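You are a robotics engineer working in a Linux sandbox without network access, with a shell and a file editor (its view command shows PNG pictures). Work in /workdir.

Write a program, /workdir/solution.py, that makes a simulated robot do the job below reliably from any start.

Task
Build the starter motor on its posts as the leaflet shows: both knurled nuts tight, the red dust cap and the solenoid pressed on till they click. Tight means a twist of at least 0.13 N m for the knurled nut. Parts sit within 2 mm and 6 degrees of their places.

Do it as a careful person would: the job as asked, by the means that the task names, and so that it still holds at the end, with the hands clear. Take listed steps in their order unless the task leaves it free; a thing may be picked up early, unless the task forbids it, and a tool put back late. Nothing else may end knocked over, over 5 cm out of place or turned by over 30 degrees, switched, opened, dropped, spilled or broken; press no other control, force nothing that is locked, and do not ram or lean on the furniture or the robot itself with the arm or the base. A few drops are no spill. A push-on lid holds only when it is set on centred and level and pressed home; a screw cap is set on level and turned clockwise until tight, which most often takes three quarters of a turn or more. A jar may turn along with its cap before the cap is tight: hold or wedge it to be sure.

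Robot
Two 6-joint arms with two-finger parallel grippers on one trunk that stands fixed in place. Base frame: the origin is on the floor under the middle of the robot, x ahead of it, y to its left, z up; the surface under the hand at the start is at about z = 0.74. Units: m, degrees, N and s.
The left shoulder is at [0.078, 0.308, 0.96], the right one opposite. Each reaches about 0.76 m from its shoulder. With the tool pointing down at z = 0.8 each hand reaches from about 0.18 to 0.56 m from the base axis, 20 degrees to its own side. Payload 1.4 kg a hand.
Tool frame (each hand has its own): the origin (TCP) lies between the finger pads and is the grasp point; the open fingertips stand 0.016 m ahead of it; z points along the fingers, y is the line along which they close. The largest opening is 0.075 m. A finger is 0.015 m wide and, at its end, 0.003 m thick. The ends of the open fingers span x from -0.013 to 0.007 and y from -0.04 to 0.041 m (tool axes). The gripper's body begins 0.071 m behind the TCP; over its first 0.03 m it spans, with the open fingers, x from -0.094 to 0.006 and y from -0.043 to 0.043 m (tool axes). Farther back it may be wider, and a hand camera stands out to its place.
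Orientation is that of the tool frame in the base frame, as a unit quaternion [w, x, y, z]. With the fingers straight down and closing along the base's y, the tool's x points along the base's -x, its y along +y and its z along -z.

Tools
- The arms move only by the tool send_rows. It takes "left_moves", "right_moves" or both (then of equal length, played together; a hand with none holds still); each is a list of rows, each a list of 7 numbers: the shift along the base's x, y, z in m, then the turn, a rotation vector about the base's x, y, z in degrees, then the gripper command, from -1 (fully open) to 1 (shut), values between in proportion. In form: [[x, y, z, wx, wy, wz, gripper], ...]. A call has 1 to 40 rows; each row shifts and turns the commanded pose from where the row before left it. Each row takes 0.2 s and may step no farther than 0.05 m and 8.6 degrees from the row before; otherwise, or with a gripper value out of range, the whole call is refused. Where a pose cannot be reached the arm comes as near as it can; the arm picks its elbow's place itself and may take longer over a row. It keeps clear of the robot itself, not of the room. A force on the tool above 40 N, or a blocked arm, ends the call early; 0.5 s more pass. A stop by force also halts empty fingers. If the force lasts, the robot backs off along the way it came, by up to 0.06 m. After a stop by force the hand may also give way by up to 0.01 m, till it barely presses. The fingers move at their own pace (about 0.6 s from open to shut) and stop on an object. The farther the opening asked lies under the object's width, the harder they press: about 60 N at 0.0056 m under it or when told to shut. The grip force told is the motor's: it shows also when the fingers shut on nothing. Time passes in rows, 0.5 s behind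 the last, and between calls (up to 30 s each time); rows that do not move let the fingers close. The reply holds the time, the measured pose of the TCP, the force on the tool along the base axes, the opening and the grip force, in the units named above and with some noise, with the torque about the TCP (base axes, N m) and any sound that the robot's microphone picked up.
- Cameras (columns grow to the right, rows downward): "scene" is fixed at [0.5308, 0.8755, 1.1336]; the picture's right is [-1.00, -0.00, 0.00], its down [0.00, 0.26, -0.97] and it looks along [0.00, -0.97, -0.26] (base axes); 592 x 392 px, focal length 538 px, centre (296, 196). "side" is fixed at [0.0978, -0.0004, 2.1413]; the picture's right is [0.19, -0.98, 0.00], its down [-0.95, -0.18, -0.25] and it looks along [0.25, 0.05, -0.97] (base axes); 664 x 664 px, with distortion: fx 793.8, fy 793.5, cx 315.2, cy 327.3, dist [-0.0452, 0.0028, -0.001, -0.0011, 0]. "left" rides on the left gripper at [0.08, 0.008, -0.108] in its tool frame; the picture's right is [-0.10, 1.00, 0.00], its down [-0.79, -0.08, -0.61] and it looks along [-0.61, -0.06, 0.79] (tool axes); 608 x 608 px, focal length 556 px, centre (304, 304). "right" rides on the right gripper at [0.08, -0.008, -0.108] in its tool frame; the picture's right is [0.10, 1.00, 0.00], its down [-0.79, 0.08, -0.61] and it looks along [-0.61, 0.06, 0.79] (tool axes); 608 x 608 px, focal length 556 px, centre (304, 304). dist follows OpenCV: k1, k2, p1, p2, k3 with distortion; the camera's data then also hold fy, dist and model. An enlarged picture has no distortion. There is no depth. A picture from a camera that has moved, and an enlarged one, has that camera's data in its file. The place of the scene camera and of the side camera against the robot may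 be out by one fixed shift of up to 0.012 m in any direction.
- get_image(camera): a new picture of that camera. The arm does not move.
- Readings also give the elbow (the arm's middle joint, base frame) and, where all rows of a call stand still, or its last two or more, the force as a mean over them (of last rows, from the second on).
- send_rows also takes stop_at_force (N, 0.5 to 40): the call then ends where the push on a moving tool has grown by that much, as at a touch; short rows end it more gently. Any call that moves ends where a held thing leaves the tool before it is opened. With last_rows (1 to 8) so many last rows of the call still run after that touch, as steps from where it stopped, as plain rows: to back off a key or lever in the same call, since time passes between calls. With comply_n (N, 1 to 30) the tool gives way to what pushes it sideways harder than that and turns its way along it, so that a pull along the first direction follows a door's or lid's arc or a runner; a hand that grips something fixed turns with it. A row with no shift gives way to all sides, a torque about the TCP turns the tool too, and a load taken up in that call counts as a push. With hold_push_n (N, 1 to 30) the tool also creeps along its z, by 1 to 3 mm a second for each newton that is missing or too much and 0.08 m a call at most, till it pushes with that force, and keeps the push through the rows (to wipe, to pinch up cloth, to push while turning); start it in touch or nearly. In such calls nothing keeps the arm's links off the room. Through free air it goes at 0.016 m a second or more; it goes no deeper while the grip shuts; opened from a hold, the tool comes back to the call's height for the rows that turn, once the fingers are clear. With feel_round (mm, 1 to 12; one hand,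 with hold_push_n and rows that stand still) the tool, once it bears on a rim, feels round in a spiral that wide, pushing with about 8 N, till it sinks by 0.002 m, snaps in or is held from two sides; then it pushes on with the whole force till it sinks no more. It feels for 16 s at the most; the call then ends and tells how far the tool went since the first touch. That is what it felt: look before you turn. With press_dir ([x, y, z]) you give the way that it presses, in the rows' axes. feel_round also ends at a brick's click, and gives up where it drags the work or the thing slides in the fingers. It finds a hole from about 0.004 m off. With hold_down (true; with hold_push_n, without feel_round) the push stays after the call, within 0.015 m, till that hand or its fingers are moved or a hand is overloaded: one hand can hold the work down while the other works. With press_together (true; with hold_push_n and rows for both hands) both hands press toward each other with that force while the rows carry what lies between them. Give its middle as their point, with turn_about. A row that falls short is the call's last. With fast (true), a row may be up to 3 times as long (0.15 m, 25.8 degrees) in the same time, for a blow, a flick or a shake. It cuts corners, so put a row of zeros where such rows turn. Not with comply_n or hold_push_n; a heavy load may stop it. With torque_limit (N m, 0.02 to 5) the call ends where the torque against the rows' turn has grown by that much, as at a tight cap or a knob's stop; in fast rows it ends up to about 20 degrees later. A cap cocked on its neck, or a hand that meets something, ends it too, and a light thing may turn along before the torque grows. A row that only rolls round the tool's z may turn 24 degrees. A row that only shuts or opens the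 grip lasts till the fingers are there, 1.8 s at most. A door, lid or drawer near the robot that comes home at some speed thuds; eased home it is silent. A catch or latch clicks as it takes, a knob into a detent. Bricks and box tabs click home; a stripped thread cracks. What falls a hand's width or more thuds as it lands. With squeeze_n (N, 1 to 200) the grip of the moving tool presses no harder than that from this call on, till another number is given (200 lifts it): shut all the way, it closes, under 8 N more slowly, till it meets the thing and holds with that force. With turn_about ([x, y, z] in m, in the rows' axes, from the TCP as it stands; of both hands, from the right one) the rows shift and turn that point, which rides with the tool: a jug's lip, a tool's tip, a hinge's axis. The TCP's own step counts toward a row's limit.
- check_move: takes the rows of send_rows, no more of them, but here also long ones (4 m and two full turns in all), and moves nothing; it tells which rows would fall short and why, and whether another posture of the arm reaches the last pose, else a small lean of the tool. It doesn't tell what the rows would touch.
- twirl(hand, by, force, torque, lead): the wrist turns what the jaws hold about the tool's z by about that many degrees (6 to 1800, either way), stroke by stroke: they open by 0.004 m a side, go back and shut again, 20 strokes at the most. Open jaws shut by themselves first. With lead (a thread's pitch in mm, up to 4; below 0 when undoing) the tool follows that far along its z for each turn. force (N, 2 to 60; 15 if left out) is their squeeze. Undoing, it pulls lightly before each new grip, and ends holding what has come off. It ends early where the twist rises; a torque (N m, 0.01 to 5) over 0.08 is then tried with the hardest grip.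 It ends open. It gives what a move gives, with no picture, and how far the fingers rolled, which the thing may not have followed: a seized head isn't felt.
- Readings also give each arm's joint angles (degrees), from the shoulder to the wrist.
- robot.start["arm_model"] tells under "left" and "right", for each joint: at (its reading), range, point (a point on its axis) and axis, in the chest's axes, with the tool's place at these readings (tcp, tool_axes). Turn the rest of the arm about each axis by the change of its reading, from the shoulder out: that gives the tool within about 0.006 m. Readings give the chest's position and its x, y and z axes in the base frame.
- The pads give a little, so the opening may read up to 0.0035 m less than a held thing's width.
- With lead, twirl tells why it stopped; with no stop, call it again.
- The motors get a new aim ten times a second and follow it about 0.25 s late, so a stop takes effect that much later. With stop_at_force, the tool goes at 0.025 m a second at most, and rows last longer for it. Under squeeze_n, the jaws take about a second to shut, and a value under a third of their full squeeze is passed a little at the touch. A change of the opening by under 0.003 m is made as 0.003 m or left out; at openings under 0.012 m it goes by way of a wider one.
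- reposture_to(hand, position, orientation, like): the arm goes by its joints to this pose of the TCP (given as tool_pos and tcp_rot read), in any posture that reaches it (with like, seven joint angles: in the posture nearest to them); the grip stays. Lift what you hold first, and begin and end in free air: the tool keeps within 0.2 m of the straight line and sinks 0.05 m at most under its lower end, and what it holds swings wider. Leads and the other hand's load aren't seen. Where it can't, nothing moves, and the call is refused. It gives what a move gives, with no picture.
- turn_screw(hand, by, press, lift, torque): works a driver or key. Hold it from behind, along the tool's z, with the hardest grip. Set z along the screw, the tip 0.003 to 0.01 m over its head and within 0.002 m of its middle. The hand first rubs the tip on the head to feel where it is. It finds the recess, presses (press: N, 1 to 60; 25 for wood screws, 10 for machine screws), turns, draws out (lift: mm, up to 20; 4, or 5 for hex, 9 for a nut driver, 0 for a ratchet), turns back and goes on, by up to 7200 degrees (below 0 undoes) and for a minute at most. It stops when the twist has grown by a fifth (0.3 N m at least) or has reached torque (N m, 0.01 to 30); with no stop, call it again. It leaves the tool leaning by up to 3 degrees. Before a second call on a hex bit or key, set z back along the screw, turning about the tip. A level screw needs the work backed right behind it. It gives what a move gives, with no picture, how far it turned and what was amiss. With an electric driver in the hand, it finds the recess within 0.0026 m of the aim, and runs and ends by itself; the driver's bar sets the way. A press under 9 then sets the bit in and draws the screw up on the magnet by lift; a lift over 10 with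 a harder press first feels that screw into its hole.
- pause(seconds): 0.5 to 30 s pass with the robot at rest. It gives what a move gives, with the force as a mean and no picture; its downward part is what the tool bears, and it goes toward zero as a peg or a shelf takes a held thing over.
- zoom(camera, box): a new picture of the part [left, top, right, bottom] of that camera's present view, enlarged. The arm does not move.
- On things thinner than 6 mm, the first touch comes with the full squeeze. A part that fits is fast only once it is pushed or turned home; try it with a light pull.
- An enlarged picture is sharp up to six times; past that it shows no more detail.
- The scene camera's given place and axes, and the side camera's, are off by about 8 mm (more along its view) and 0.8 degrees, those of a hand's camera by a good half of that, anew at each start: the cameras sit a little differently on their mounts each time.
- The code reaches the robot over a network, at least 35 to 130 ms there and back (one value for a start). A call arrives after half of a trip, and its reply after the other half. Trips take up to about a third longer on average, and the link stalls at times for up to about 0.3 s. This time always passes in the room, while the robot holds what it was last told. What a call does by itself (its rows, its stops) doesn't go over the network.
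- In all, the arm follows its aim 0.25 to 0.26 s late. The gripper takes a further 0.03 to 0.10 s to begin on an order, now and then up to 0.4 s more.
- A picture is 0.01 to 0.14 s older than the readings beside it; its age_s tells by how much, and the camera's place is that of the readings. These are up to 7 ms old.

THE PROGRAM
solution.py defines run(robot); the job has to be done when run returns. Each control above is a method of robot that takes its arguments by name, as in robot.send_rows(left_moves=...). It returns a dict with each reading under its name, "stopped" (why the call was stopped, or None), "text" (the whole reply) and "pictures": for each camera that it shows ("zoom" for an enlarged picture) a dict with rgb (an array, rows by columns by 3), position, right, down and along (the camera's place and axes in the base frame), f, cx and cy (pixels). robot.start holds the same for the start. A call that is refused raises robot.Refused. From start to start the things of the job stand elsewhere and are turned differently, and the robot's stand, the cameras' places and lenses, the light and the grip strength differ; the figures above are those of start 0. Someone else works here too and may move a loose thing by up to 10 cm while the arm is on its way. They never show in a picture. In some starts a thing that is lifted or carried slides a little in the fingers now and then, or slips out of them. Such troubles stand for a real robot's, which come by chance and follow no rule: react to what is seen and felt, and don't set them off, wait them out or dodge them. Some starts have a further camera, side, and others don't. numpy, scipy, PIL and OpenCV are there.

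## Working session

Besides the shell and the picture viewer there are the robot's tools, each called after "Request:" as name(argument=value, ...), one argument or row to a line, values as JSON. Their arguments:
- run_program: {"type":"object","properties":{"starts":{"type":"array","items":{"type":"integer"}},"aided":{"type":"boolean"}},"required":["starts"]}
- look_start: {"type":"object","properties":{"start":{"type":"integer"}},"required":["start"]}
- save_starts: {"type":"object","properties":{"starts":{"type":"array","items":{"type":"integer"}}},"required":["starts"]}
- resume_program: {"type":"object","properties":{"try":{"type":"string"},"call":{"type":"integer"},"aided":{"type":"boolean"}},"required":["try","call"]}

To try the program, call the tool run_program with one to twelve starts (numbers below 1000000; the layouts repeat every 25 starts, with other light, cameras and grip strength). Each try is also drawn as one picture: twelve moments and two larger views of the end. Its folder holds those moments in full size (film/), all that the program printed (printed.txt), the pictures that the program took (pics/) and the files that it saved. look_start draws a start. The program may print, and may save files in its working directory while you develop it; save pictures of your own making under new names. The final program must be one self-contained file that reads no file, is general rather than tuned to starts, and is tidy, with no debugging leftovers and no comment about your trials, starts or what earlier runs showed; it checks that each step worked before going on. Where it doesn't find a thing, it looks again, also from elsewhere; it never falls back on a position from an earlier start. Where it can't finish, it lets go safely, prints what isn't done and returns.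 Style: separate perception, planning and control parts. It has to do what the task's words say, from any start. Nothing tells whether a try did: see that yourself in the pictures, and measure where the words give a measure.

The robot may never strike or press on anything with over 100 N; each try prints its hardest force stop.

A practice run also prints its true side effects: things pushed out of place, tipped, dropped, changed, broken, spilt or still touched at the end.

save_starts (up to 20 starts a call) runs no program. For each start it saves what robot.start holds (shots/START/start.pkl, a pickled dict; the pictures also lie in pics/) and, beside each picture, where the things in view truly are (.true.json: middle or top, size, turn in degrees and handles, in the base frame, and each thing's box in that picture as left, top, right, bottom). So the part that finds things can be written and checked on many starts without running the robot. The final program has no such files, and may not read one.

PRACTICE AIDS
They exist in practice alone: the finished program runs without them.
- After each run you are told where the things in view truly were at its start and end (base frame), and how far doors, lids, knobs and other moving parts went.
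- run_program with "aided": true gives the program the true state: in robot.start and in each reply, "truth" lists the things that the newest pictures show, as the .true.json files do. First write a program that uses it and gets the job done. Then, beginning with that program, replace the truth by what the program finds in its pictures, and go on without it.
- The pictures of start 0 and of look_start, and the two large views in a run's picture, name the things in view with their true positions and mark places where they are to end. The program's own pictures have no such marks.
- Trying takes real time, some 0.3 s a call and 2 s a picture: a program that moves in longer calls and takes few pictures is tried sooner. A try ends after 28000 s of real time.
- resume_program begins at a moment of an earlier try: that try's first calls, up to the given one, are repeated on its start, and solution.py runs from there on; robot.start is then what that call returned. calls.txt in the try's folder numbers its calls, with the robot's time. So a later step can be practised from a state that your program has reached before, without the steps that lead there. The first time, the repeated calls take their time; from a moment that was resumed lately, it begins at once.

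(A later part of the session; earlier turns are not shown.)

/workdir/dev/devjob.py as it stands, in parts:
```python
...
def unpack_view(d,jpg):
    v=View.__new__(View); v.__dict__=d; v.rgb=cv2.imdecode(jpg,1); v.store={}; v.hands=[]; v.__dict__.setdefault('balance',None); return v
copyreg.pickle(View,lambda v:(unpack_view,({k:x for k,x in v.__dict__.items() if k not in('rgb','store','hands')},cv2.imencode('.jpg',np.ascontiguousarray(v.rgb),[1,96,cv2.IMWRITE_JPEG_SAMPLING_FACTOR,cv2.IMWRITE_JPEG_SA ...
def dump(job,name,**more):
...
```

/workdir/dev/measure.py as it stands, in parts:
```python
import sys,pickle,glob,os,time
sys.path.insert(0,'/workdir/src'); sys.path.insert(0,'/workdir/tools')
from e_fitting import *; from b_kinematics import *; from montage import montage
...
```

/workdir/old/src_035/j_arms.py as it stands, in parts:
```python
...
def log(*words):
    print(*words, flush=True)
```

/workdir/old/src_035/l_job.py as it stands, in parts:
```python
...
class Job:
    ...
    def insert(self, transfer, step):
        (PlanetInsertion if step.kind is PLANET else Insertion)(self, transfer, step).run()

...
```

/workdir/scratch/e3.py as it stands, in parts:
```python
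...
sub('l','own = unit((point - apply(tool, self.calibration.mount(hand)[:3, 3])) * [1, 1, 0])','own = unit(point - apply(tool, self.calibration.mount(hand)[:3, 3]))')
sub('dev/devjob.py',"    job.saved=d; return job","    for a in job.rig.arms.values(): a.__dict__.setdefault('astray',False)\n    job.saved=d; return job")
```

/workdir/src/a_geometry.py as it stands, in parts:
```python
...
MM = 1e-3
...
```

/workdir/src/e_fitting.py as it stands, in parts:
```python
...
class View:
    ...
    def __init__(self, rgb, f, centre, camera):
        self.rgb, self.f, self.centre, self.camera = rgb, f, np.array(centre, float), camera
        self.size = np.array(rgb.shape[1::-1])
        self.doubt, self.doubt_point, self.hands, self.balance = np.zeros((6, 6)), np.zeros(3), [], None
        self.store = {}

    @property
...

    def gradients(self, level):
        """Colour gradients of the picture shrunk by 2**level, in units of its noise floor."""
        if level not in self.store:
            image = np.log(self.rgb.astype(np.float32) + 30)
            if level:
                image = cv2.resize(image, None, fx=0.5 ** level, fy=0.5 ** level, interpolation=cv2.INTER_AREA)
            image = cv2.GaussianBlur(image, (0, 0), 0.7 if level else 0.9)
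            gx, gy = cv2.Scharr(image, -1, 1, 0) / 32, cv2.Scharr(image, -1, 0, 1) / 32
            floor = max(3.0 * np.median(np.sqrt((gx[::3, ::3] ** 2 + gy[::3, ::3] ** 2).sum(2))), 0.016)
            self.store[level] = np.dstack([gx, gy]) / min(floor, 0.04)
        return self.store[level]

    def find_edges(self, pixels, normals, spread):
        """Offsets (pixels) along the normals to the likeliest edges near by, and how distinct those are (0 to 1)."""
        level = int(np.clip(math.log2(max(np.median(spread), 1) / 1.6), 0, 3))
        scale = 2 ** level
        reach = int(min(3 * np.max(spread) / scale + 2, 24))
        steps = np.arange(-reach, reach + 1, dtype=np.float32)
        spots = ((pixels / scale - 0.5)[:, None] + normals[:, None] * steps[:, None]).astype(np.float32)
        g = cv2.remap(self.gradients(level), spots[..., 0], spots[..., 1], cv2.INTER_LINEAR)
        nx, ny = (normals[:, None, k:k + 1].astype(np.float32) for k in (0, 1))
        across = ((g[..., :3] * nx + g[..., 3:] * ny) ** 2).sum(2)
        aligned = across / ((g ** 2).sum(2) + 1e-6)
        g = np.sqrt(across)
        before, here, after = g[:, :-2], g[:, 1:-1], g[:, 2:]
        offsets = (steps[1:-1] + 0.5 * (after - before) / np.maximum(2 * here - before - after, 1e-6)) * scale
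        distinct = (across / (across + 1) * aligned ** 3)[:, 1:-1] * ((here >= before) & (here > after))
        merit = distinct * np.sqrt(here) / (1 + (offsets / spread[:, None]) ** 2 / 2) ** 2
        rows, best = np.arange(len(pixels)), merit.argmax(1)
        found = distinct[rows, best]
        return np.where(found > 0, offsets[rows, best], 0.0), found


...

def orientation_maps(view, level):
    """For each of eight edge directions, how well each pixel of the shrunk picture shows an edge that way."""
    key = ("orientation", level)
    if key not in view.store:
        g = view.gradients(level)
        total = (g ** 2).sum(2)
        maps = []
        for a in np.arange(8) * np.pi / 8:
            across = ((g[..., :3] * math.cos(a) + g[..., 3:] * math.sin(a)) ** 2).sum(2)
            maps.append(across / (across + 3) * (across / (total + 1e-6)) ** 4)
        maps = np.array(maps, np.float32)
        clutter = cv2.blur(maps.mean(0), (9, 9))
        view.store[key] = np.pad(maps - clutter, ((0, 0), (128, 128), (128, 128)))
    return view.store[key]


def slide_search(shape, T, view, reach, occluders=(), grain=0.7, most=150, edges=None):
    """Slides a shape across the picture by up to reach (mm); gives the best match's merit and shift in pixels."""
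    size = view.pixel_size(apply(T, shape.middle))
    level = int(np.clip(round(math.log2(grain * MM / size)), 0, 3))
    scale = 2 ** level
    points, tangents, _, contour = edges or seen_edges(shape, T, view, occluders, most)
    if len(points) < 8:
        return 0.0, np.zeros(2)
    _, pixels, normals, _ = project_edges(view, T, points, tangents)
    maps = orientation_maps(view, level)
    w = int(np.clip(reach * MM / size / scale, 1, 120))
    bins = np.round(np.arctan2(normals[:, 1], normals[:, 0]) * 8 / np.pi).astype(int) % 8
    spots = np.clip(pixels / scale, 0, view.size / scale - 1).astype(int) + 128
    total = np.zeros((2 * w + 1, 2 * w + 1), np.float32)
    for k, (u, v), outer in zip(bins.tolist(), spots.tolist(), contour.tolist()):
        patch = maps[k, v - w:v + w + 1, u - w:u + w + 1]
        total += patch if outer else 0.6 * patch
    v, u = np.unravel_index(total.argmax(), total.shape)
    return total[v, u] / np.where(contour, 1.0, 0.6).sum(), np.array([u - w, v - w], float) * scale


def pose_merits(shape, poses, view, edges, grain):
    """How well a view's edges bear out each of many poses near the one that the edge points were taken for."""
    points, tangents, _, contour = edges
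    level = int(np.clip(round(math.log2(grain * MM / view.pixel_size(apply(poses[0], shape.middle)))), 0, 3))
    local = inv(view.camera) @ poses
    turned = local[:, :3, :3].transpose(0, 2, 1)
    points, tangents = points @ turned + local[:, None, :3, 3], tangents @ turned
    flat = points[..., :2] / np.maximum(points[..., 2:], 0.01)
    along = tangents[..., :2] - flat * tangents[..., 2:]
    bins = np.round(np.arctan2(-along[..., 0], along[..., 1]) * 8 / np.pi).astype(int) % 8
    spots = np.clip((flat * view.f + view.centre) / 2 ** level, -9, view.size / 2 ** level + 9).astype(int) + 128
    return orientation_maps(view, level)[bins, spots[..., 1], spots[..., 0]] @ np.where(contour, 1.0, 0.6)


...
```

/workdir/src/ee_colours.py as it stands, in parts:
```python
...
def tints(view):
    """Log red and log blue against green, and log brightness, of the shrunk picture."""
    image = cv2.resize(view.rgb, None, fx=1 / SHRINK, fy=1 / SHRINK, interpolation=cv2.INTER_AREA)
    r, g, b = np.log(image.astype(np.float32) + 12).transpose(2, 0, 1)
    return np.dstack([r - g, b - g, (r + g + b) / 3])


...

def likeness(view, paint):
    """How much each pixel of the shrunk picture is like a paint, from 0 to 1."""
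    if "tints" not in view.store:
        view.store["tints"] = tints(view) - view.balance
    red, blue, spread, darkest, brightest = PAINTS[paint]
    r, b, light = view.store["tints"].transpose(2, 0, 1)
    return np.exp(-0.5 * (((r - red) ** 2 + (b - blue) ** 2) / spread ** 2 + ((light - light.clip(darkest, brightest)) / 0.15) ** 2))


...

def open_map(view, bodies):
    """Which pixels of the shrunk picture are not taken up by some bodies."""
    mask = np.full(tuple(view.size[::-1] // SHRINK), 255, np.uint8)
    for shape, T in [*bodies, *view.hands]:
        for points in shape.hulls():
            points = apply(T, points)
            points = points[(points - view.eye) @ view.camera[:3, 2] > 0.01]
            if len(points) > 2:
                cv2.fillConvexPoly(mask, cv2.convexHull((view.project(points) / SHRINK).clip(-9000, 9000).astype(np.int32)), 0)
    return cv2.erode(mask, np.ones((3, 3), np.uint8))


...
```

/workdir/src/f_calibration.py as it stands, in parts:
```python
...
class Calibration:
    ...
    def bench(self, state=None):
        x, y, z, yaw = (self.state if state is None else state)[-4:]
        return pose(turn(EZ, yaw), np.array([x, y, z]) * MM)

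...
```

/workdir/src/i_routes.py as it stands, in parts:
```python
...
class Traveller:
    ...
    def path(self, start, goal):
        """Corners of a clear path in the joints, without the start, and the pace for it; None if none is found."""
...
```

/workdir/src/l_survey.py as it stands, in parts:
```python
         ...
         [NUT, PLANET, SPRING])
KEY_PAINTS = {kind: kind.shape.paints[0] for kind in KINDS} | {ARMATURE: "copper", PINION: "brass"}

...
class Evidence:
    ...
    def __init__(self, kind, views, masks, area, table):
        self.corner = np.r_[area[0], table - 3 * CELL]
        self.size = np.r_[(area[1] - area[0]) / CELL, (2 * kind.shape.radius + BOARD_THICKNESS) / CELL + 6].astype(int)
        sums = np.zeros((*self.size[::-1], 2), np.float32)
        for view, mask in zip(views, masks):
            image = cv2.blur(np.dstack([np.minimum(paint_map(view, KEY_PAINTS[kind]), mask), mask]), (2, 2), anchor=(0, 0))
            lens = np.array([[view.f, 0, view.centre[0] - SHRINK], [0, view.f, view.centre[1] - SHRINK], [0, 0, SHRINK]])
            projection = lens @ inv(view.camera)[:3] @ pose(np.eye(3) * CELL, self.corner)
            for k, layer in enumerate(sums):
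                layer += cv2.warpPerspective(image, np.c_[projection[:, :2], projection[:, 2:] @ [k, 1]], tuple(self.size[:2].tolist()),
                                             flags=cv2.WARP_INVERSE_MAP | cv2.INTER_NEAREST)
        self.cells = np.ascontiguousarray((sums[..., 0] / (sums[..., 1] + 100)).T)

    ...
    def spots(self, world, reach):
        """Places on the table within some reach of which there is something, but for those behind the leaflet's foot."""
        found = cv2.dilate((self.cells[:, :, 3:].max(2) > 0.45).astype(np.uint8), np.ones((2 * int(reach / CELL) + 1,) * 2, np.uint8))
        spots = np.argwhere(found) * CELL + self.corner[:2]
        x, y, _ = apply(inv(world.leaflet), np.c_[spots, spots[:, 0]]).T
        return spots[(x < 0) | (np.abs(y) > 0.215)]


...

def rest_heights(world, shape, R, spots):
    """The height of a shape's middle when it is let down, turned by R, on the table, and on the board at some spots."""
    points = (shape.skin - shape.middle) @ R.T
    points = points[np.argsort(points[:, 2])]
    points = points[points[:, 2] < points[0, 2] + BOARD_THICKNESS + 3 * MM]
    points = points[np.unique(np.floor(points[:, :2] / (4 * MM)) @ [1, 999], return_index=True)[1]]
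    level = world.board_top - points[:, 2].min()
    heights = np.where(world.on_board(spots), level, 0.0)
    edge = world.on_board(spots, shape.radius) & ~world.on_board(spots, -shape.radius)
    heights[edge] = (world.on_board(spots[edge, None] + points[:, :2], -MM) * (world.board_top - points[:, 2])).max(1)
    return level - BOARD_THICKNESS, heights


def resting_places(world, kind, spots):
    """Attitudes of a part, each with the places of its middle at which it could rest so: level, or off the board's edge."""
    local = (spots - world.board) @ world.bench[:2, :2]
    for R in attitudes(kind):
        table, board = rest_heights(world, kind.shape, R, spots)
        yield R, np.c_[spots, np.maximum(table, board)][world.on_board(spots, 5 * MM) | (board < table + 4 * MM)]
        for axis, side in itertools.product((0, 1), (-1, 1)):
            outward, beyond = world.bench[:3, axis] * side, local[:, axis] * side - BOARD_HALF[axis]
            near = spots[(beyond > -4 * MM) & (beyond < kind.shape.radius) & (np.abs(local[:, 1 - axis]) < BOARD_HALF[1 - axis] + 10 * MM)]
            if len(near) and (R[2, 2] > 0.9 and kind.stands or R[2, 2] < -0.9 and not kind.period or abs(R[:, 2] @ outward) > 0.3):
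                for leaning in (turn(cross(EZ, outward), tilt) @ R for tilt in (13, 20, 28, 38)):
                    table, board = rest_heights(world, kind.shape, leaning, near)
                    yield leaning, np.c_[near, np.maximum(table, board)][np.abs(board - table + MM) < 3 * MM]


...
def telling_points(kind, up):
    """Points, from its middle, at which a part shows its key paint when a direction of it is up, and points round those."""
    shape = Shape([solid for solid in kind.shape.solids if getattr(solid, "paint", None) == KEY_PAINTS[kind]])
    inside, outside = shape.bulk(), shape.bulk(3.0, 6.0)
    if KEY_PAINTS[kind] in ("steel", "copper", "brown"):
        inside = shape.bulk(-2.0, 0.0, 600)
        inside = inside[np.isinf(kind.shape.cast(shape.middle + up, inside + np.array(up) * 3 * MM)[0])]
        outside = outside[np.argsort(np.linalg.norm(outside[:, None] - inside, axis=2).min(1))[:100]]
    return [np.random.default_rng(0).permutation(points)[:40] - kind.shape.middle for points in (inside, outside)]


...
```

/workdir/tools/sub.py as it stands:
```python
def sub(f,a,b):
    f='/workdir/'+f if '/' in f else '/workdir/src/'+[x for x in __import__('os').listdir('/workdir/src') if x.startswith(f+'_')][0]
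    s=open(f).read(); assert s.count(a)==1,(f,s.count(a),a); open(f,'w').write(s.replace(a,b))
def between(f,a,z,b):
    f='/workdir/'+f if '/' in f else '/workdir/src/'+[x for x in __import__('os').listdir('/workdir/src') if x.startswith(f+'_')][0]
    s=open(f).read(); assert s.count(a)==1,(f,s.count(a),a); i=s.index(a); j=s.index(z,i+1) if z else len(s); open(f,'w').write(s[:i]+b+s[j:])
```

```bash
cd /workdir; cat tools/sub.py; cat scratch/t_sv.py scratch/sv_all.sh; cat src/f_calibration.py | sed -n 1,132p
```

```text
def sub(f,a,b):
    f='/workdir/'+f if '/' in f else '/workdir/src/'+[x for x in __import__('os').listdir('/workdir/src') if x.startswith(f+'_')][0]
    s=open(f).read(); assert s.count(a)==1,(f,s.count(a),a); open(f,'w').write(s.replace(a,b))
def between(f,a,z,b):
    f='/workdir/'+f if '/' in f else '/workdir/src/'+[x for x in __import__('os').listdir('/workdir/src') if x.startswith(f+'_')][0]
    s=open(f).read(); assert s.count(a)==1,(f,s.count(a),a); i=s.index(a); j=s.index(z,i+1) if z else len(s); open(f,'w').write(s[:i]+b+s[j:])
import sys; sys.path.insert(0,'/workdir/dev')
import os; os.chdir('/workdir/scratch')
from devjob import *
from layouts import truth
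import devnote
def load(s):
    job=restore(f'survey{s}.pkl'); V=job.saved['views']
    for v in V: v.hands=[]; job.sight.place(v)
    return job,V
def overlay(w,V,name):
    ims=[]
    for v in V[6:]:
        im=v.rgb[:,:,::-1].copy()
        for sh,T in [t.body for t in w.loose]+w.fixtures+[(Shape([box(-150,150,-275,275,-12,0,'x')]),pose(w.bench[:3,:3],[*w.board,w.board_top]))]:
            for u in v.project(apply(T,seen_edges(sh,T,v,(),300)[0])): cv2.circle(im,(int((u[0]-.5)*16),int((u[1]-.5)*16)),10,(0,255,0),-1,cv2.LINE_AA,4)
        ims.append(im[:520])
    cv2.imwrite(name,np.vstack([np.hstack(ims[i:i+3]) for i in range(0,12,3)]),[1,88])
if __name__=='__main__':
  verbose='v' in sys.argv
  for s in [int(a) for a in sys.argv[1:] if a!='v']:
    job,V=load(s); w=job.world; t0=time.time()
    devnote.HOOK[0]=(lambda tag,**k: print('   ',k['kind'],k['merit'],k['credit'],k['at'].round(),k['fit'].scores,'%.0f'%(time.time()-t0))) if verbose else lambda *a,**k:0
    L=find_leaflet(V,w); w.leaflet=L; area=find_table(V,w)
    t1=time.time(); left=find_things(w,[st.kind for st in STEPS],V,area)
    print('START',s,'missing',[k.name for k in left],'%.0f+%.0f s'%(t1-t0,time.time()-t1))
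    tr=truth(s); rows=[]
    for t in w.loose:
        m=[x for x in tr if BYNAME.get(x['name']) is t.kind]; x=min(m,key=lambda x:np.linalg.norm(x['centre']-t.middle)) if m else None
        rows.append((t,x,t.middle-x['centre'] if x else None))
    good=[r for r in rows if r[1] and np.linalg.norm(r[2])<.014]; out=[]
    A=lambda p: np.array([[1,0,0,-p[1],0,p[2]*0],[0,1,0,p[0],0,0],[0,0,1,0,p[1],-p[0]]])
    from scipy.optimize import least_squares
    sol=least_squares(lambda z: np.concatenate([A(r[0].middle)@z-r[2] for r in good])/MM,np.zeros(6),loss='soft_l1',x_scale=.01).x
    print('   frame',(A(w.bench[:3,3])@sol/MM).round(1),np.degrees(sol[3:]).round(2))
    for t,x,d in rows:
        off=A(t.middle)@sol
        tilt=angle_between(t.T[:3,2],EZ); 
        if x:
            dt=tilt-x['tilt']; dt=min(abs(dt),abs(180-tilt-x['tilt'])) if t.kind.flips else dt
            dy=wrap(yaw_of(t.T[:3,0])-x['yaw']-{BRUSH_PLATE:45,FORK:0}.get(t.kind,90),t.kind.period) if t.kind.period and x['tilt']<30 else 0
            bad=np.linalg.norm(d-off)>3*MM or abs(dt)>8 or abs(dy)>7
            (bad or t.score<.7) and out.append('%s %.2f'%(t.kind.name,t.score)+(' BAD(%s tilt %.0f/%.0f yaw %.0f)'%(((d-off)/MM).round(),tilt,x['tilt'],dy) if bad else ''))
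        else: out.append('%s %.2f%s'%(t.kind.name.split()[-1],t.score,' t%.0f'%tilt))
    print('  ',', '.join(out),flush=True)
    overlay(w,V,f'sv{s}.jpg'); pickle.dump(dict(bench=w.bench,board=w.board,leaflet=L,things=[(t.kind.name,t.T) for t in w.loose]),open(f'world{s}.pkl','wb'))
export OMP_NUM_THREADS=1; python3 t_sv.py 0 1 2 3 4 5 > a.txt 2>&1 & python3 t_sv.py 6 7 9 10 14 15 > b.txt 2>&1; wait; cat a.txt b.txt | grep -v "   frame \["
from ee_colours import *
from b_kinematics import *

Posture = namedtuple("Posture", "hand q lash")
USUAL_PLAY = 0.13
ARM_SCATTER = np.diag([(0.55 * MM) ** 2] * 3 + [math.radians(0.14) ** 2] * 3)


def camera_pose(picture):
    axes = np.column_stack([picture["right"], picture["down"], picture["along"]])
    return pose(Rotation.from_matrix(axes).as_matrix(), picture["position"])


def view_of(picture, camera=None):
    return View(picture["rgb"], picture["f"], (picture["cx"], picture["cy"]),
                camera_pose(picture) if camera is None else camera)


class Calibration:
    """Where the hands, their cameras and the bench truly are, learnt from pictures by a Kalman filter.

    For each hand the state holds the joints' offsets (degrees), the play of the first joint (degrees), the error of the
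    camera's mount and that of the arm's stand (mm, degrees); then come the bench's position (mm) and turn (degrees)."""

    SPREADS = [0.6, 0.5, 0.6, 2, 2, 2, 0.04] + [3, 3, 5.5, 0.3, 0.3, 0.3] + [9, 2.5, 2, 0.25, 0.4]

    def __init__(self, start):
        self.given_mounts = {hand: inv(arm_chain(hand, joint_reading(start, hand), AS_READ)[0])
                             @ camera_pose(start["pictures"][hand]) for hand in HANDS}
        usual = [np.r_[0, 0, 0.4, np.zeros(13), 0.2 * SIDE[hand], -0.75] for hand in HANDS]
        self.covariance = np.diag(np.square(2 * self.SPREADS + [200, 200, 2, 10], dtype=float))
        self.adopt(np.r_[usual[0], usual[1], 400, 0, 741 + BOARD_THICKNESS / MM, 0])

    def adopt(self, state):
        self.state = state
        ARM_STANDS.update({hand: self.stand(hand) for hand in HANDS})

    def share(self, hand):
        return np.arange(len(self.SPREADS)) + len(self.SPREADS) * HANDS.index(hand)

    def of_hand(self, hand, state=None):
        return (self.state if state is None else state)[self.share(hand)]

    def offsets(self, hand, q, lash=0.0, state=None):
        """By how much the true angles of the joints exceed their readings."""
        mine = self.of_hand(hand, state)
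        return mine[:6] + sag(hand, q) - np.eye(6)[0] * lash * (USUAL_PLAY + mine[6])

    def mount(self, hand, state=None):
        mine = self.of_hand(hand, state)
        return self.given_mounts[hand] @ pose(rot(np.radians(mine[10:13])), mine[7:10] * MM)

    def mount_spread(self, hand):
        return math.sqrt(self.covariance.diagonal()[self.share(hand)[7:10]].max())

    def stand(self, hand, state=None):
        mine = self.of_hand(hand, state)
        return nudged(AS_READ, np.r_[mine[13:16] * MM, np.radians(mine[16:]), 0], SHOULDER * [1, SIDE[hand], 1])

    def tool(self, posture, state=None):
        hand, q, lash = posture
        return arm_chain(hand, q + self.offsets(hand, q, lash, state), self.stand(hand, state))[0]

    def camera(self, posture, state=None):
        return self.tool(posture, state) @ self.mount(posture.hand, state)

    def bench(self, state=None):
        x, y, z, yaw = (self.state if state is None else state)[-4:]
        return pose(turn(EZ, yaw), np.array([x, y, z]) * MM)

    def guess_bench(self, T):
        self.state[[-4, -3, -1]] = *T[:2, 3] / MM, yaw_of(T[:3, 0])

    def slopes(self, error_of, state, hand):
        error, slopes = error_of(state), np.zeros((6, len(state)))
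        for k in [*self.share(hand), -4, -3, -2, -1]:
            slopes[:, k] = (error_of(state + 0.01 * np.eye(len(state))[k]) - error) / 0.01
        return error, slopes

    def correct(self, error_of, noise, hand):
        """Takes in one measurement unless it is far out. Tells whether it did."""
        state = self.state
        for _ in range(2):
            error, slopes = self.slopes(error_of, state, hand)
            error = error + slopes @ (self.state - state)
            weight = np.linalg.inv(slopes @ self.covariance @ slopes.T + noise)
            gain = self.covariance @ slopes.T @ weight
            state = self.state - gain @ error
        if error @ weight @ error > 60:
            return False
        self.adopt(state)
        self.covariance = self.covariance - gain @ slopes @ self.covariance
        return True

    def learn_bench(self, view, fit):
        """Learns from where a hand's camera saw the housing or the board."""
        seen = inv(view.camera) @ fit.T
        return self.correct(lambda state: motion_between(self.camera(view.posture, state) @ seen, self.bench(state), fit.point),
                            fit.covariance(fit.point) + ARM_SCATTER, view.posture.hand)

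    def learn_mount(self, hand, camera, fit):
        """Learns from where a camera, taken to sit at a pose in the tool frame, saw its own fingers."""
        seen = inv(camera) @ fit.T
        return self.correct(lambda state: motion_between(self.mount(hand, state) @ seen, np.eye(4), fit.point),
                            fit.covariance(fit.point), hand)

    def doubt(self, posture, point):
        """Covariance of where a hand's camera puts a point against the bench."""
        seen = inv(self.camera(posture)) @ self.bench()
        _, slopes = self.slopes(lambda state: motion_between(self.camera(posture, state) @ seen, self.bench(state), point),
                                self.state, posture.hand)
        return slopes @ self.covariance @ slopes.T + ARM_SCATTER


def finger_pair(width):
    """The ends of both fingers as one shape in the tool frame."""
    return Shape([solid.placed(pose(p=EY * side * width / 2)) for side in (-1, 1) for solid in FINGERS[side].solids[:4]])


def fit_fingers(view, width, reach):
    """Finds a hand's own fingers in a view whose camera pose is given in the tool frame."""
    shape = finger_pair(width)
    points, tangents, rough, contour = seen_edges(shape, np.eye(4), view, most=2000)
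    keep = contour & (points[:, 2] > -45 * MM)
    edges = [e[keep] for e in (points, tangents, rough, contour)]
    starts = []
    for nearer in np.linspace(-reach, reach, 7) * MM:
        T = pose(p=unit(view.eye) * nearer)
        merit, shift = slide_search(shape, T, view, reach, edges=edges, grain=0.4)
        starts.append((merit, slid(T, view, shift, T[:3, 3])))
    start = max(starts, key=lambda s: s[0])[1]
    return fit_pose(shape, start, [view], stiffness(12, 0.4), slack=1.5, pivot=view.eye, expected=np.eye(4), edges=edges)
```

```bash
cd /workdir; cat > /tmp/e1.py <<'EOF'
import sys; sys.path.insert(0,'/workdir/tools')
from sub import *
between('e','    def gradients(self, level):','    def find_edges','''    @functools.lru_cache(20)
    def gradients(self, level):
        """Colour gradients of the picture shrunk by 2**level, in 256ths of its noise floor."""
        image = np.log(self.rgb.astype(np.float32) + 30)
        if level:
            image = cv2.resize(image, None, fx=0.5 ** level, fy=0.5 ** level, interpolation=cv2.INTER_AREA)
        image = cv2.GaussianBlur(image, (0, 0), 0.7 if level else 0.9)
        gx, gy = cv2.Scharr(image, -1, 1, 0) / 32, cv2.Scharr(image, -1, 0, 1) / 32
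        floor = np.clip(3.0 * np.median(np.sqrt((gx[::3, ::3] ** 2 + gy[::3, ::3] ** 2).sum(2))), 0.016, 0.04)
        return (np.dstack([gx, gy]) * np.float32(256 / floor)).astype(np.int16)

''')
sub('e','spots[..., 1], cv2.INTER_LINEAR)\n','spots[..., 1], cv2.INTER_LINEAR) / np.float32(256)\n')
between('e','def orientation_maps','def slide_search','''@functools.lru_cache(16)
def orientation_maps(view, level):
    """For each of eight edge directions, how well each pixel of the shrunk picture shows an edge that way, in hundredths."""
    g = view.gradients(level) / np.float32(256)
    gx, gy = cv2.split(g[..., :3]), cv2.split(g[..., 3:])
    xx, xy, yy = (sum(a * b for a, b in zip(*pair)) for pair in ((gx, gx), (gx, gy), (gy, gy)))
    maps = []
    for a in np.arange(8) * np.pi / 8:
        across = xx * math.cos(a) ** 2 + xy * math.sin(2 * a) + yy * math.sin(a) ** 2
        maps.append(100 * across / (across + 3) * np.square(np.square(across / (xx + yy + 1e-6))))
    clutter = cv2.blur(sum(maps) / 8, (9, 9))
    return np.pad((np.array(maps) - clutter).round().astype(np.int8), ((0, 0), (128, 128), (128, 128)))


''')
sub('e','total += patch if outer else 0.6 * patch','total += patch * np.float32(0.01 if outer else 0.006)')
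sub('e','spots[..., 0]] @ np.where(contour, 1.0, 0.6)','spots[..., 0]] @ np.where(contour, 0.01, 0.006)')
sub('e','        self.store = {}\n','        self.paint_maps = {}\n')
between('ee','def likeness','def open_map','''def likeness(colours, paint):
    """How much some tints are like a paint, from 0 to 1."""
    red, blue, spread, darkest, brightest = PAINTS[paint]
    r, b, light = colours.transpose(2, 0, 1)
    return np.exp(-0.5 * (((r - red) ** 2 + (b - blue) ** 2) / spread ** 2 + ((light - light.clip(darkest, brightest)) / 0.15) ** 2))


def paint_map(view, paint):
    """How surely each pixel of the shrunk picture shows a paint rather than the ground or something else."""
    if paint not in view.paint_maps:
        colours = tints(view) - view.balance
        mine, ground = likeness(colours, paint), sum(likeness(colours, name) for name in ("board", "wood") if name != paint)
        view.paint_maps[paint] = (mine / (mine + 3 * ground + 0.08) * 255).astype(np.uint8)
    return view.paint_maps[paint]


''')
sub('dev/devjob.py','v.store={};','v.paint_maps={};')
sub('dev/devjob.py',"('rgb','store','hands')","('rgb','store','paint_maps','hands')")
sub('l','''KEY_PAINTS = {kind: kind.shape.paints[0] for kind in KINDS} | {ARMATURE: "copper", PINION: "brass"}''',
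'''KEY_PAINTS = {kind: kind.shape.paints[:1] for kind in KINDS} | {ARMATURE: ["copper"], PINION: ["brass", "dark"], SOLENOID: ["brass", "black"]}''')
sub('l','''            image = cv2.blur(np.dstack([np.minimum(paint_map(view, KEY_PAINTS[kind]), mask), mask]), (2, 2), anchor=(0, 0))''',
'''            image = np.max([paint_map(view, paint) for paint in KEY_PAINTS[kind]], 0)
            image = cv2.blur(np.dstack([np.minimum(image, mask), mask]), (2, 2), anchor=(0, 0))''')
sub('l','getattr(solid, "paint", None) == KEY_PAINTS[kind]','getattr(solid, "paint", None) in KEY_PAINTS[kind]')
sub('l','if KEY_PAINTS[kind] in ("steel", "copper", "brown")','if KEY_PAINTS[kind][0] in ("steel", "copper", "brown")')
between('l','def rest_heights','def resting_places','''def rest_heights(world, shape, R, spots):
    """The height of a shape's middle when it is let down, turned by R, on the table, and on the board at some spots."""
    axes = world.bench[:3, :3]
    points = (shape.skin - shape.middle) @ R.T @ axes
    points = points[np.argsort(points[:, 2])]
    points = points[points[:, 2] < points[0, 2] + BOARD_THICKNESS + 3 * MM]
    points = points[np.sort(np.unique(np.floor(points[:, :2] / (4 * MM)) @ [1, 999], return_index=True)[1])]
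    local = (spots - world.board) @ axes[:2, :2]
    over = np.ones((len(spots), len(points)), bool)
    for k in (0, 1):
        places, rows = np.unique(np.round(local[:, k] / MM), return_inverse=True)
        over &= (np.abs(places[:, None] * MM + points[:, k]) < BOARD_HALF[k] - MM)[rows]
    return world.board_top - BOARD_THICKNESS - points[0, 2], over.any(1) * (world.board_top - points[over.argmax(1), 2])


''')
EOF
python3 /tmp/e1.py; grep -n "store" src/*.py; grep -n "self.paints" src/c_solids.py; cd scratch; time bash sv_all.sh
```

```text
143:        self.paints = [s.paint for s in tubes for _ in s.cores()] + [s.paint for s in blocks]
START 0 missing [] 2+40 s
   field frame 0.65, cap 0.84 t0, solenoid 0.83 t90, end bracket 0.62, solenoid plunger 0.69, shift fork 0.66, planet carrier 0.64
START 1 missing [] 2+37 s
   cap 0.82 t6, solenoid 0.82 t90, solenoid plunger 0.66, planet carrier 0.41 BAD([-4.  5.  6.] tilt 86/76 yaw 0)
START 2 missing [] 2+38 s
   field frame 0.73 BAD([ 2.  1. -0.] tilt 15/15 yaw 108), cap 0.87 t7, solenoid 0.73 t90, ring gear 0.67, pinion drive 0.70, end bracket 0.67, planet carrier 0.65, solenoid plunger 0.65, return spring 0.65
START 3 missing [] 1+40 s
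   cap 0.79 t42, solenoid 0.81 t90, planet carrier 0.67
START 4 missing [] 2+37 s
   field frame 0.82 BAD([1. 1. 0.] tilt 0/0 yaw 64), cap 0.91 t180, solenoid 0.46 t90, planet carrier 0.67
START 5 missing ['solenoid'] 2+36 s
   cap 0.81 t0, solenoid plunger 0.68, return spring 0.48 BAD([-1. -3.  3.] tilt 123/90 yaw 0)
START 6 missing [] 2+40 s
   cap 0.85 t6, solenoid 0.86 t90, ring gear 0.60 BAD([-0.  3.  3.] tilt 173/0 yaw 0), planet carrier 0.60, planet gear 0.67
START 7 missing [] 2+38 s
   field frame 0.56 BAD([ 5.  2. -0.] tilt 0/0 yaw 1), cap 0.67 t0, solenoid 0.76 t90
START 9 missing [] 1+37 s
   cap 0.82 t0, solenoid 0.84 t90, ring gear 0.63, pinion drive 0.67, shift fork 0.70, solenoid plunger 0.66
START 10 missing [] 2+36 s
   field frame 0.67, cap 0.85 t0, solenoid 0.81 t108, solenoid plunger 0.69, planet carrier 0.69, shift fork 0.67, planet gear 0.84 BAD([-403.  478.    4.] tilt 90/0 yaw 0)
START 14 missing [] 2+38 s
   field frame 0.81 BAD([ 0.  0. -0.] tilt 0/0 yaw 56), cap 0.89 t0, solenoid 0.75 t106, end bracket 0.70, planet carrier 0.68, return spring 0.66
START 15 missing [] 1+37 s
   field frame 0.68, cap 0.79 t0, solenoid 0.91 t90, solenoid plunger 0.70, shift fork 0.64, planet carrier 0.64, planet gear 0.68
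real	4m3.697s
user	7m30.332s
sys	0m1.947s
```

```bash
cd /workdir; cat scratch/t_cal.py; cat scratch/t_route.py; cat src/devnote.py; cat tools/brief.py tools/last.sh; head -12 src/a_geometry.py
```

```text
"""recalibrates the survey data sets with the present code"""
import sys; sys.path.insert(0,'/workdir/dev')
import os; os.chdir('/workdir/scratch')
from devjob import *
import devnote
for s in [int(a) for a in sys.argv[1:] if a!='v']:
    d=pickle.load(open(glob.glob(f'/workdir/runs/036_start{s}/survey.pkl')[-1],'rb')); V=d['views']; t=time.time()
    st=pickle.load(open(f'/workdir/shots/{s}/start.pkl','rb')); c=Calibration(st); c.given_mounts=d['cal']['given_mounts']; c.guess_bench(pose(None,[*d['cal']['state'][26:28]*MM+[.006,-.008],0]))
    job=DevJob.__new__(DevJob); job.calibration=c; job.count=0; job.world=World(c.bench()); job.rig=Rig.__new__(Rig); job.rig.__dict__.update(calibration=c,reply=d['reply'],arms=d['arms'],heard='')
    S=job.sight=Sight.__new__(Sight); S.__dict__.update(rig=job.rig,calibration=c,lenses=d['lenses'],world=job.world)
    devnote.HOOK[0]=(lambda tag,**k: print('   ',tag,k['hand'],k['fit'].scores,k['fit'].counts,np.r_[k['moved'][:3]/MM,np.degrees(k['moved'][3:])])) if 'v' in sys.argv else lambda *a,**k:0
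    ok=[]
    for h in HANDS:
        mine=[v for v in V[:6] if v.posture.hand==h]; b=balance_of(mine)
        for v in V:
            if v.posture.hand==h: v.balance=b
        for v in mine: ok+=[S.learn_fingers(h,v),S.learn_housing(v)]
        for v in mine: ok+=[S.learn_board(v)]
    for v in V[6:]: ok+=[S.learn_housing(v),S.learn_board(v)]
    for v in V: S.place(v)
    job.world.bench=c.bench(); print(s,''.join('.x'[int(o)] for o in ok),c.state[-4:],c.state[13:18],c.state[31:36],'%.0f s'%(time.time()-t),flush=True)
    dump(job,f'survey{s}.pkl',views=V)
import sys; sys.path.insert(0,'/workdir/dev')
from layouts import *
from i_routes import *
for s in map(int,sys.argv[1:]):
    rng=np.random.default_rng(s); w=rough_world(s,rng); out=[]; t00=time.time()
    sp=staging_spots(w,Thing(SOLENOID,np.eye(4))); w.loose.append(Thing(SOLENOID,resting_pose(SOLENOID,sp[-1],'lying',rng.uniform(0,360))))
    for st in STEPS:
        th=next((t for t in w.loose if t.kind is st.kind),None); t0=time.time()
        if th is not None:
            txt=st.kind.name.split()[-1 if st.kind in(CARRIER,FRAME,BRACKET,NUT,PLUNGER,SPRING,FORK) else 0][:5]+'(t%.0f):'%angle_between(th.T[:3,2],EZ); n=0
            while n<4:
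                tr=next_transfer(w,th,st,w.bench@seat_pose(st)); n+=1
                if not tr: txt+='NONE'; break
                txt+='%s%.1f'%(tr.hand[0],tr.cost)
                if tr.target.step: break
                th.T=tr.target.T; txt+='>'
            if n>1 or not tr or tr.cost>4: out.append(txt+' %.0fs'%(time.time()-t0))
            w.loose.remove(th)
        w.built.append(Thing(st.kind,seat_pose(st)))
    print(s,w.bench[:2,3],'%.0fs'%(time.time()-t00),' | '.join(out),flush=True)
HOOK=[lambda *a,**k:None]
def note(*a,**k): HOOK[0](*a,**k)
"""brief.py RUNFOLDER [regex to drop] : compact notes"""
import re,sys
drop=sys.argv[2] if len(sys.argv)>2 else None
for l in open('/workdir/runs/'+sys.argv[1]+'/notes.txt'):
    l=re.sub(r'np.float64\((-?\d+\.\d\d?)\d*\)',r'\1',l.rstrip()); l=re.sub(r' +',' ',l); l=re.sub(r'(\.\d{4})\d+',r'\1',l).replace('[ ','[').replace(' ]',']')
    if drop and re.search(drop,l): continue
    print(l[:200])
#!/bin/bash
d=$(ls -d /workdir/runs/* | sort | tail -${2:-1} | head -1); echo $d; sed -n '/^STEP/,$p' $d/notes.txt | sed 's/  */ /g; s/\[ /[/g; s/np.float64//g' | cut -c1-${1:-190}
import copy
import functools
import itertools
import math

import cv2
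import numpy as np
from scipy.spatial.transform import Rotation

from devnote import note

MM = 1e-3
```

```bash
cd /workdir; for d in runs/02[2-9]* runs/03*; do [ -f $d/notes.txt ] && awk '/ == /{k=$5" "$6} / after /{print FILENAME, k, $0}' $d/notes.txt; done | sed 's/runs\///; s/\/notes.txt//; s/np.float64//g; s/  */ /g; s/anchors.*//; s/\[ /[/g' | awk '{$4="";$5="";$6=""; print}' | cut -c1-130 | tail -42
```

```text
031_start12 338 768.0    0.28] n [200 245] moved [-1.84 0.96 3.57 -1.96 0.44 0.23]
031_start12 359 888.7    0.57] n [114 67] moved [-0.05 0.68 7.06 0.22 -1.5 -1.02]
032_start12 223 566.3    0.75] n [356 255] moved [-1.13 0.27 -0.18 0.06 0.44 2.27]
034_start37 19 82.5    0.88] n [0 162] moved [-0. 0.28 0.2 0.46 0.13 0.01]
034_start37 39 158.5    0.77] n [185 30] moved [-0.03 -0.37 -0.03 0.34 0.03 -0.01]
034_start37 54 205.4    0.77] n [600 339] moved [0.08 0.32 -0.17 -0.04 0.02 1.71]
034_start37 68 247.8    0.] n [0 0] moved [0. 0. 0. 0. 0. 0.]
034_start62 20 79.6    0.88] n [0 165] moved [0.06 0.17 0.28 0.16 0.03 0. ]
034_start62 42 151.6    0.91] n [178 42] moved [-0.15 -0.87 -0.02 0.71 -0.1 -0.04]
034_start62 56 203.1    0.75] n [600 337] moved [-0.02 0.27 -0.14 -0.01 -0.06 3.05]
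034_start62 73 252.4    0.] n [0 0] moved [0. 0. 0. 0. 0. 0.]
034_start87 17 79.2    0.89] n [0 169] moved [0.05 0.22 0.29 0.31 0.02 -0. ]
034_start87 36 150.1    0.93] n [183 38] moved [-0.55 -0.65 -0.05 0.49 0.01 -0.7 ]
034_start87 54 206.2    0.79] n [600 336] moved [-0.32 0.2 -0.15 -0. 0. 1.53]
034_start87 68 249.8    0.64] n [0 210] moved [-0.65 0.33 0.16 0.6 0.93 1.41]
034_start87 101 314.7    0.72] n [102 75] moved [-0.06 -0.45 0.12 -0.49 -0.27 -0.27]
034_start87 138 379.5    0.73] n [74 65] moved [-0.24 0.12 -0.02 -0.77 -0.04 0.12]
034_start87 167 456.6    0.73] n [78 25] moved [-1.22 0.38 0.08 -0.1 -0.17 0.03]
034_start87 181 507.5    0.86] n [300 318] moved [-0.74 0.23 -0.28 0.04 0.16 -0.29]
034_start87 200 563.8    0.68] n [350 280] moved [0.14 -0.35 0.67 -0.23 -0.01 -5.79]
034_start87 238 625.0    0.85] n [360 320] moved [-0.27 0.24 -0.18 -0.16 0. -2.81]
034_start87 262 663.5    0.71] n [422 347] moved [-0.02 0.37 -0.65 0.13 0.37 -0.07]
034_start87 278 699.2    0.76] n [567 608] moved [0.53 -0.09 -0.3 0.01 0.05 -0.01]
034_start87 310 768.9    [0.3 0.05 160.08]
034_start87 311 772.1    0.86] n [194 247] moved [0.19 -0.07 1. 0.06 -0.49 -0.95]
034_start87 332 822.5    0.75] n [115 116] moved [-0.29 0.26 5.37 -0.53 0.41 -0.18]
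035_start87 332 824.9    0.74] n [115 116] moved [-0.32 0.1 5.47 -0.7 0.23 0.89]
035_start87 368 1011.7    0.71] n [115 116] moved [0.11 -0.06 5.8 0.2 1.04 -0.07]
035_start87 450 1523.4    0.7 ] n [160 146] moved [-0.51 -0.38 0.13 -0.24 0.28 -0.51]
035_start87 stopped: stopped    (right hand): the force on the tool passed its limit at 40 N (the readings are from after the stop
035_start87 stopped: stopped    (right hand): the force on the tool passed its limit at 48 N (the readings are from after the stop
035_start87 508 1636.6    0.2 ] n [117 118] moved [-0.48 0.23 3.28 -0.04 -0.14 -0.02]
035_start87 541 1698.9    [-6.34 -28.1 18.62]
035_start87 542 1703.1    0.06] n [420 18] moved [0.17 0.07 -0.5 0.04 -0.23 0.13]
037_start87 knurled nut    score [0.76 0.8 ] n [115 115] moved [-0.37 0.12 0.24 -0.21 0.6 0.9 ]
037_start87 knurled nut    score [0.79 0.74] n [115 115] moved [-0.63 0.46 -0.51 0.37 0.55 3.1 ]
038_start87 knurled nut    score [0.82 0.86] n [120 121] moved [-0.4 -0.02 0.41 -0.25 0.2 0.28]
039_start87 knurled nut    score [0.82 0.87] n [119 121] moved [-0.44 0.1 0.34 0.11 0.4 1.52]
039_start87 knurled nut    score [0.89 0.82] n [120 121] moved [-0.41 0.08 0.29 0.4 0.42 -0.95]
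039_start87 solenoid plunger    score [0.71 0.74] n [172 176] moved [0.07 0.23 0.25 -0.16 -0.14 -0.03]
039_start87 return spring    score [0.7 0.61] n [94 94] moved [-0.14 -0.03 -0.91 -0.69 1.44 -0.08]
039_start87 solenoid hand    score [0.81 0.75] n [472 428] moved [-1.35 0.01 0.54 -0.22 0.54 -0.85]
```

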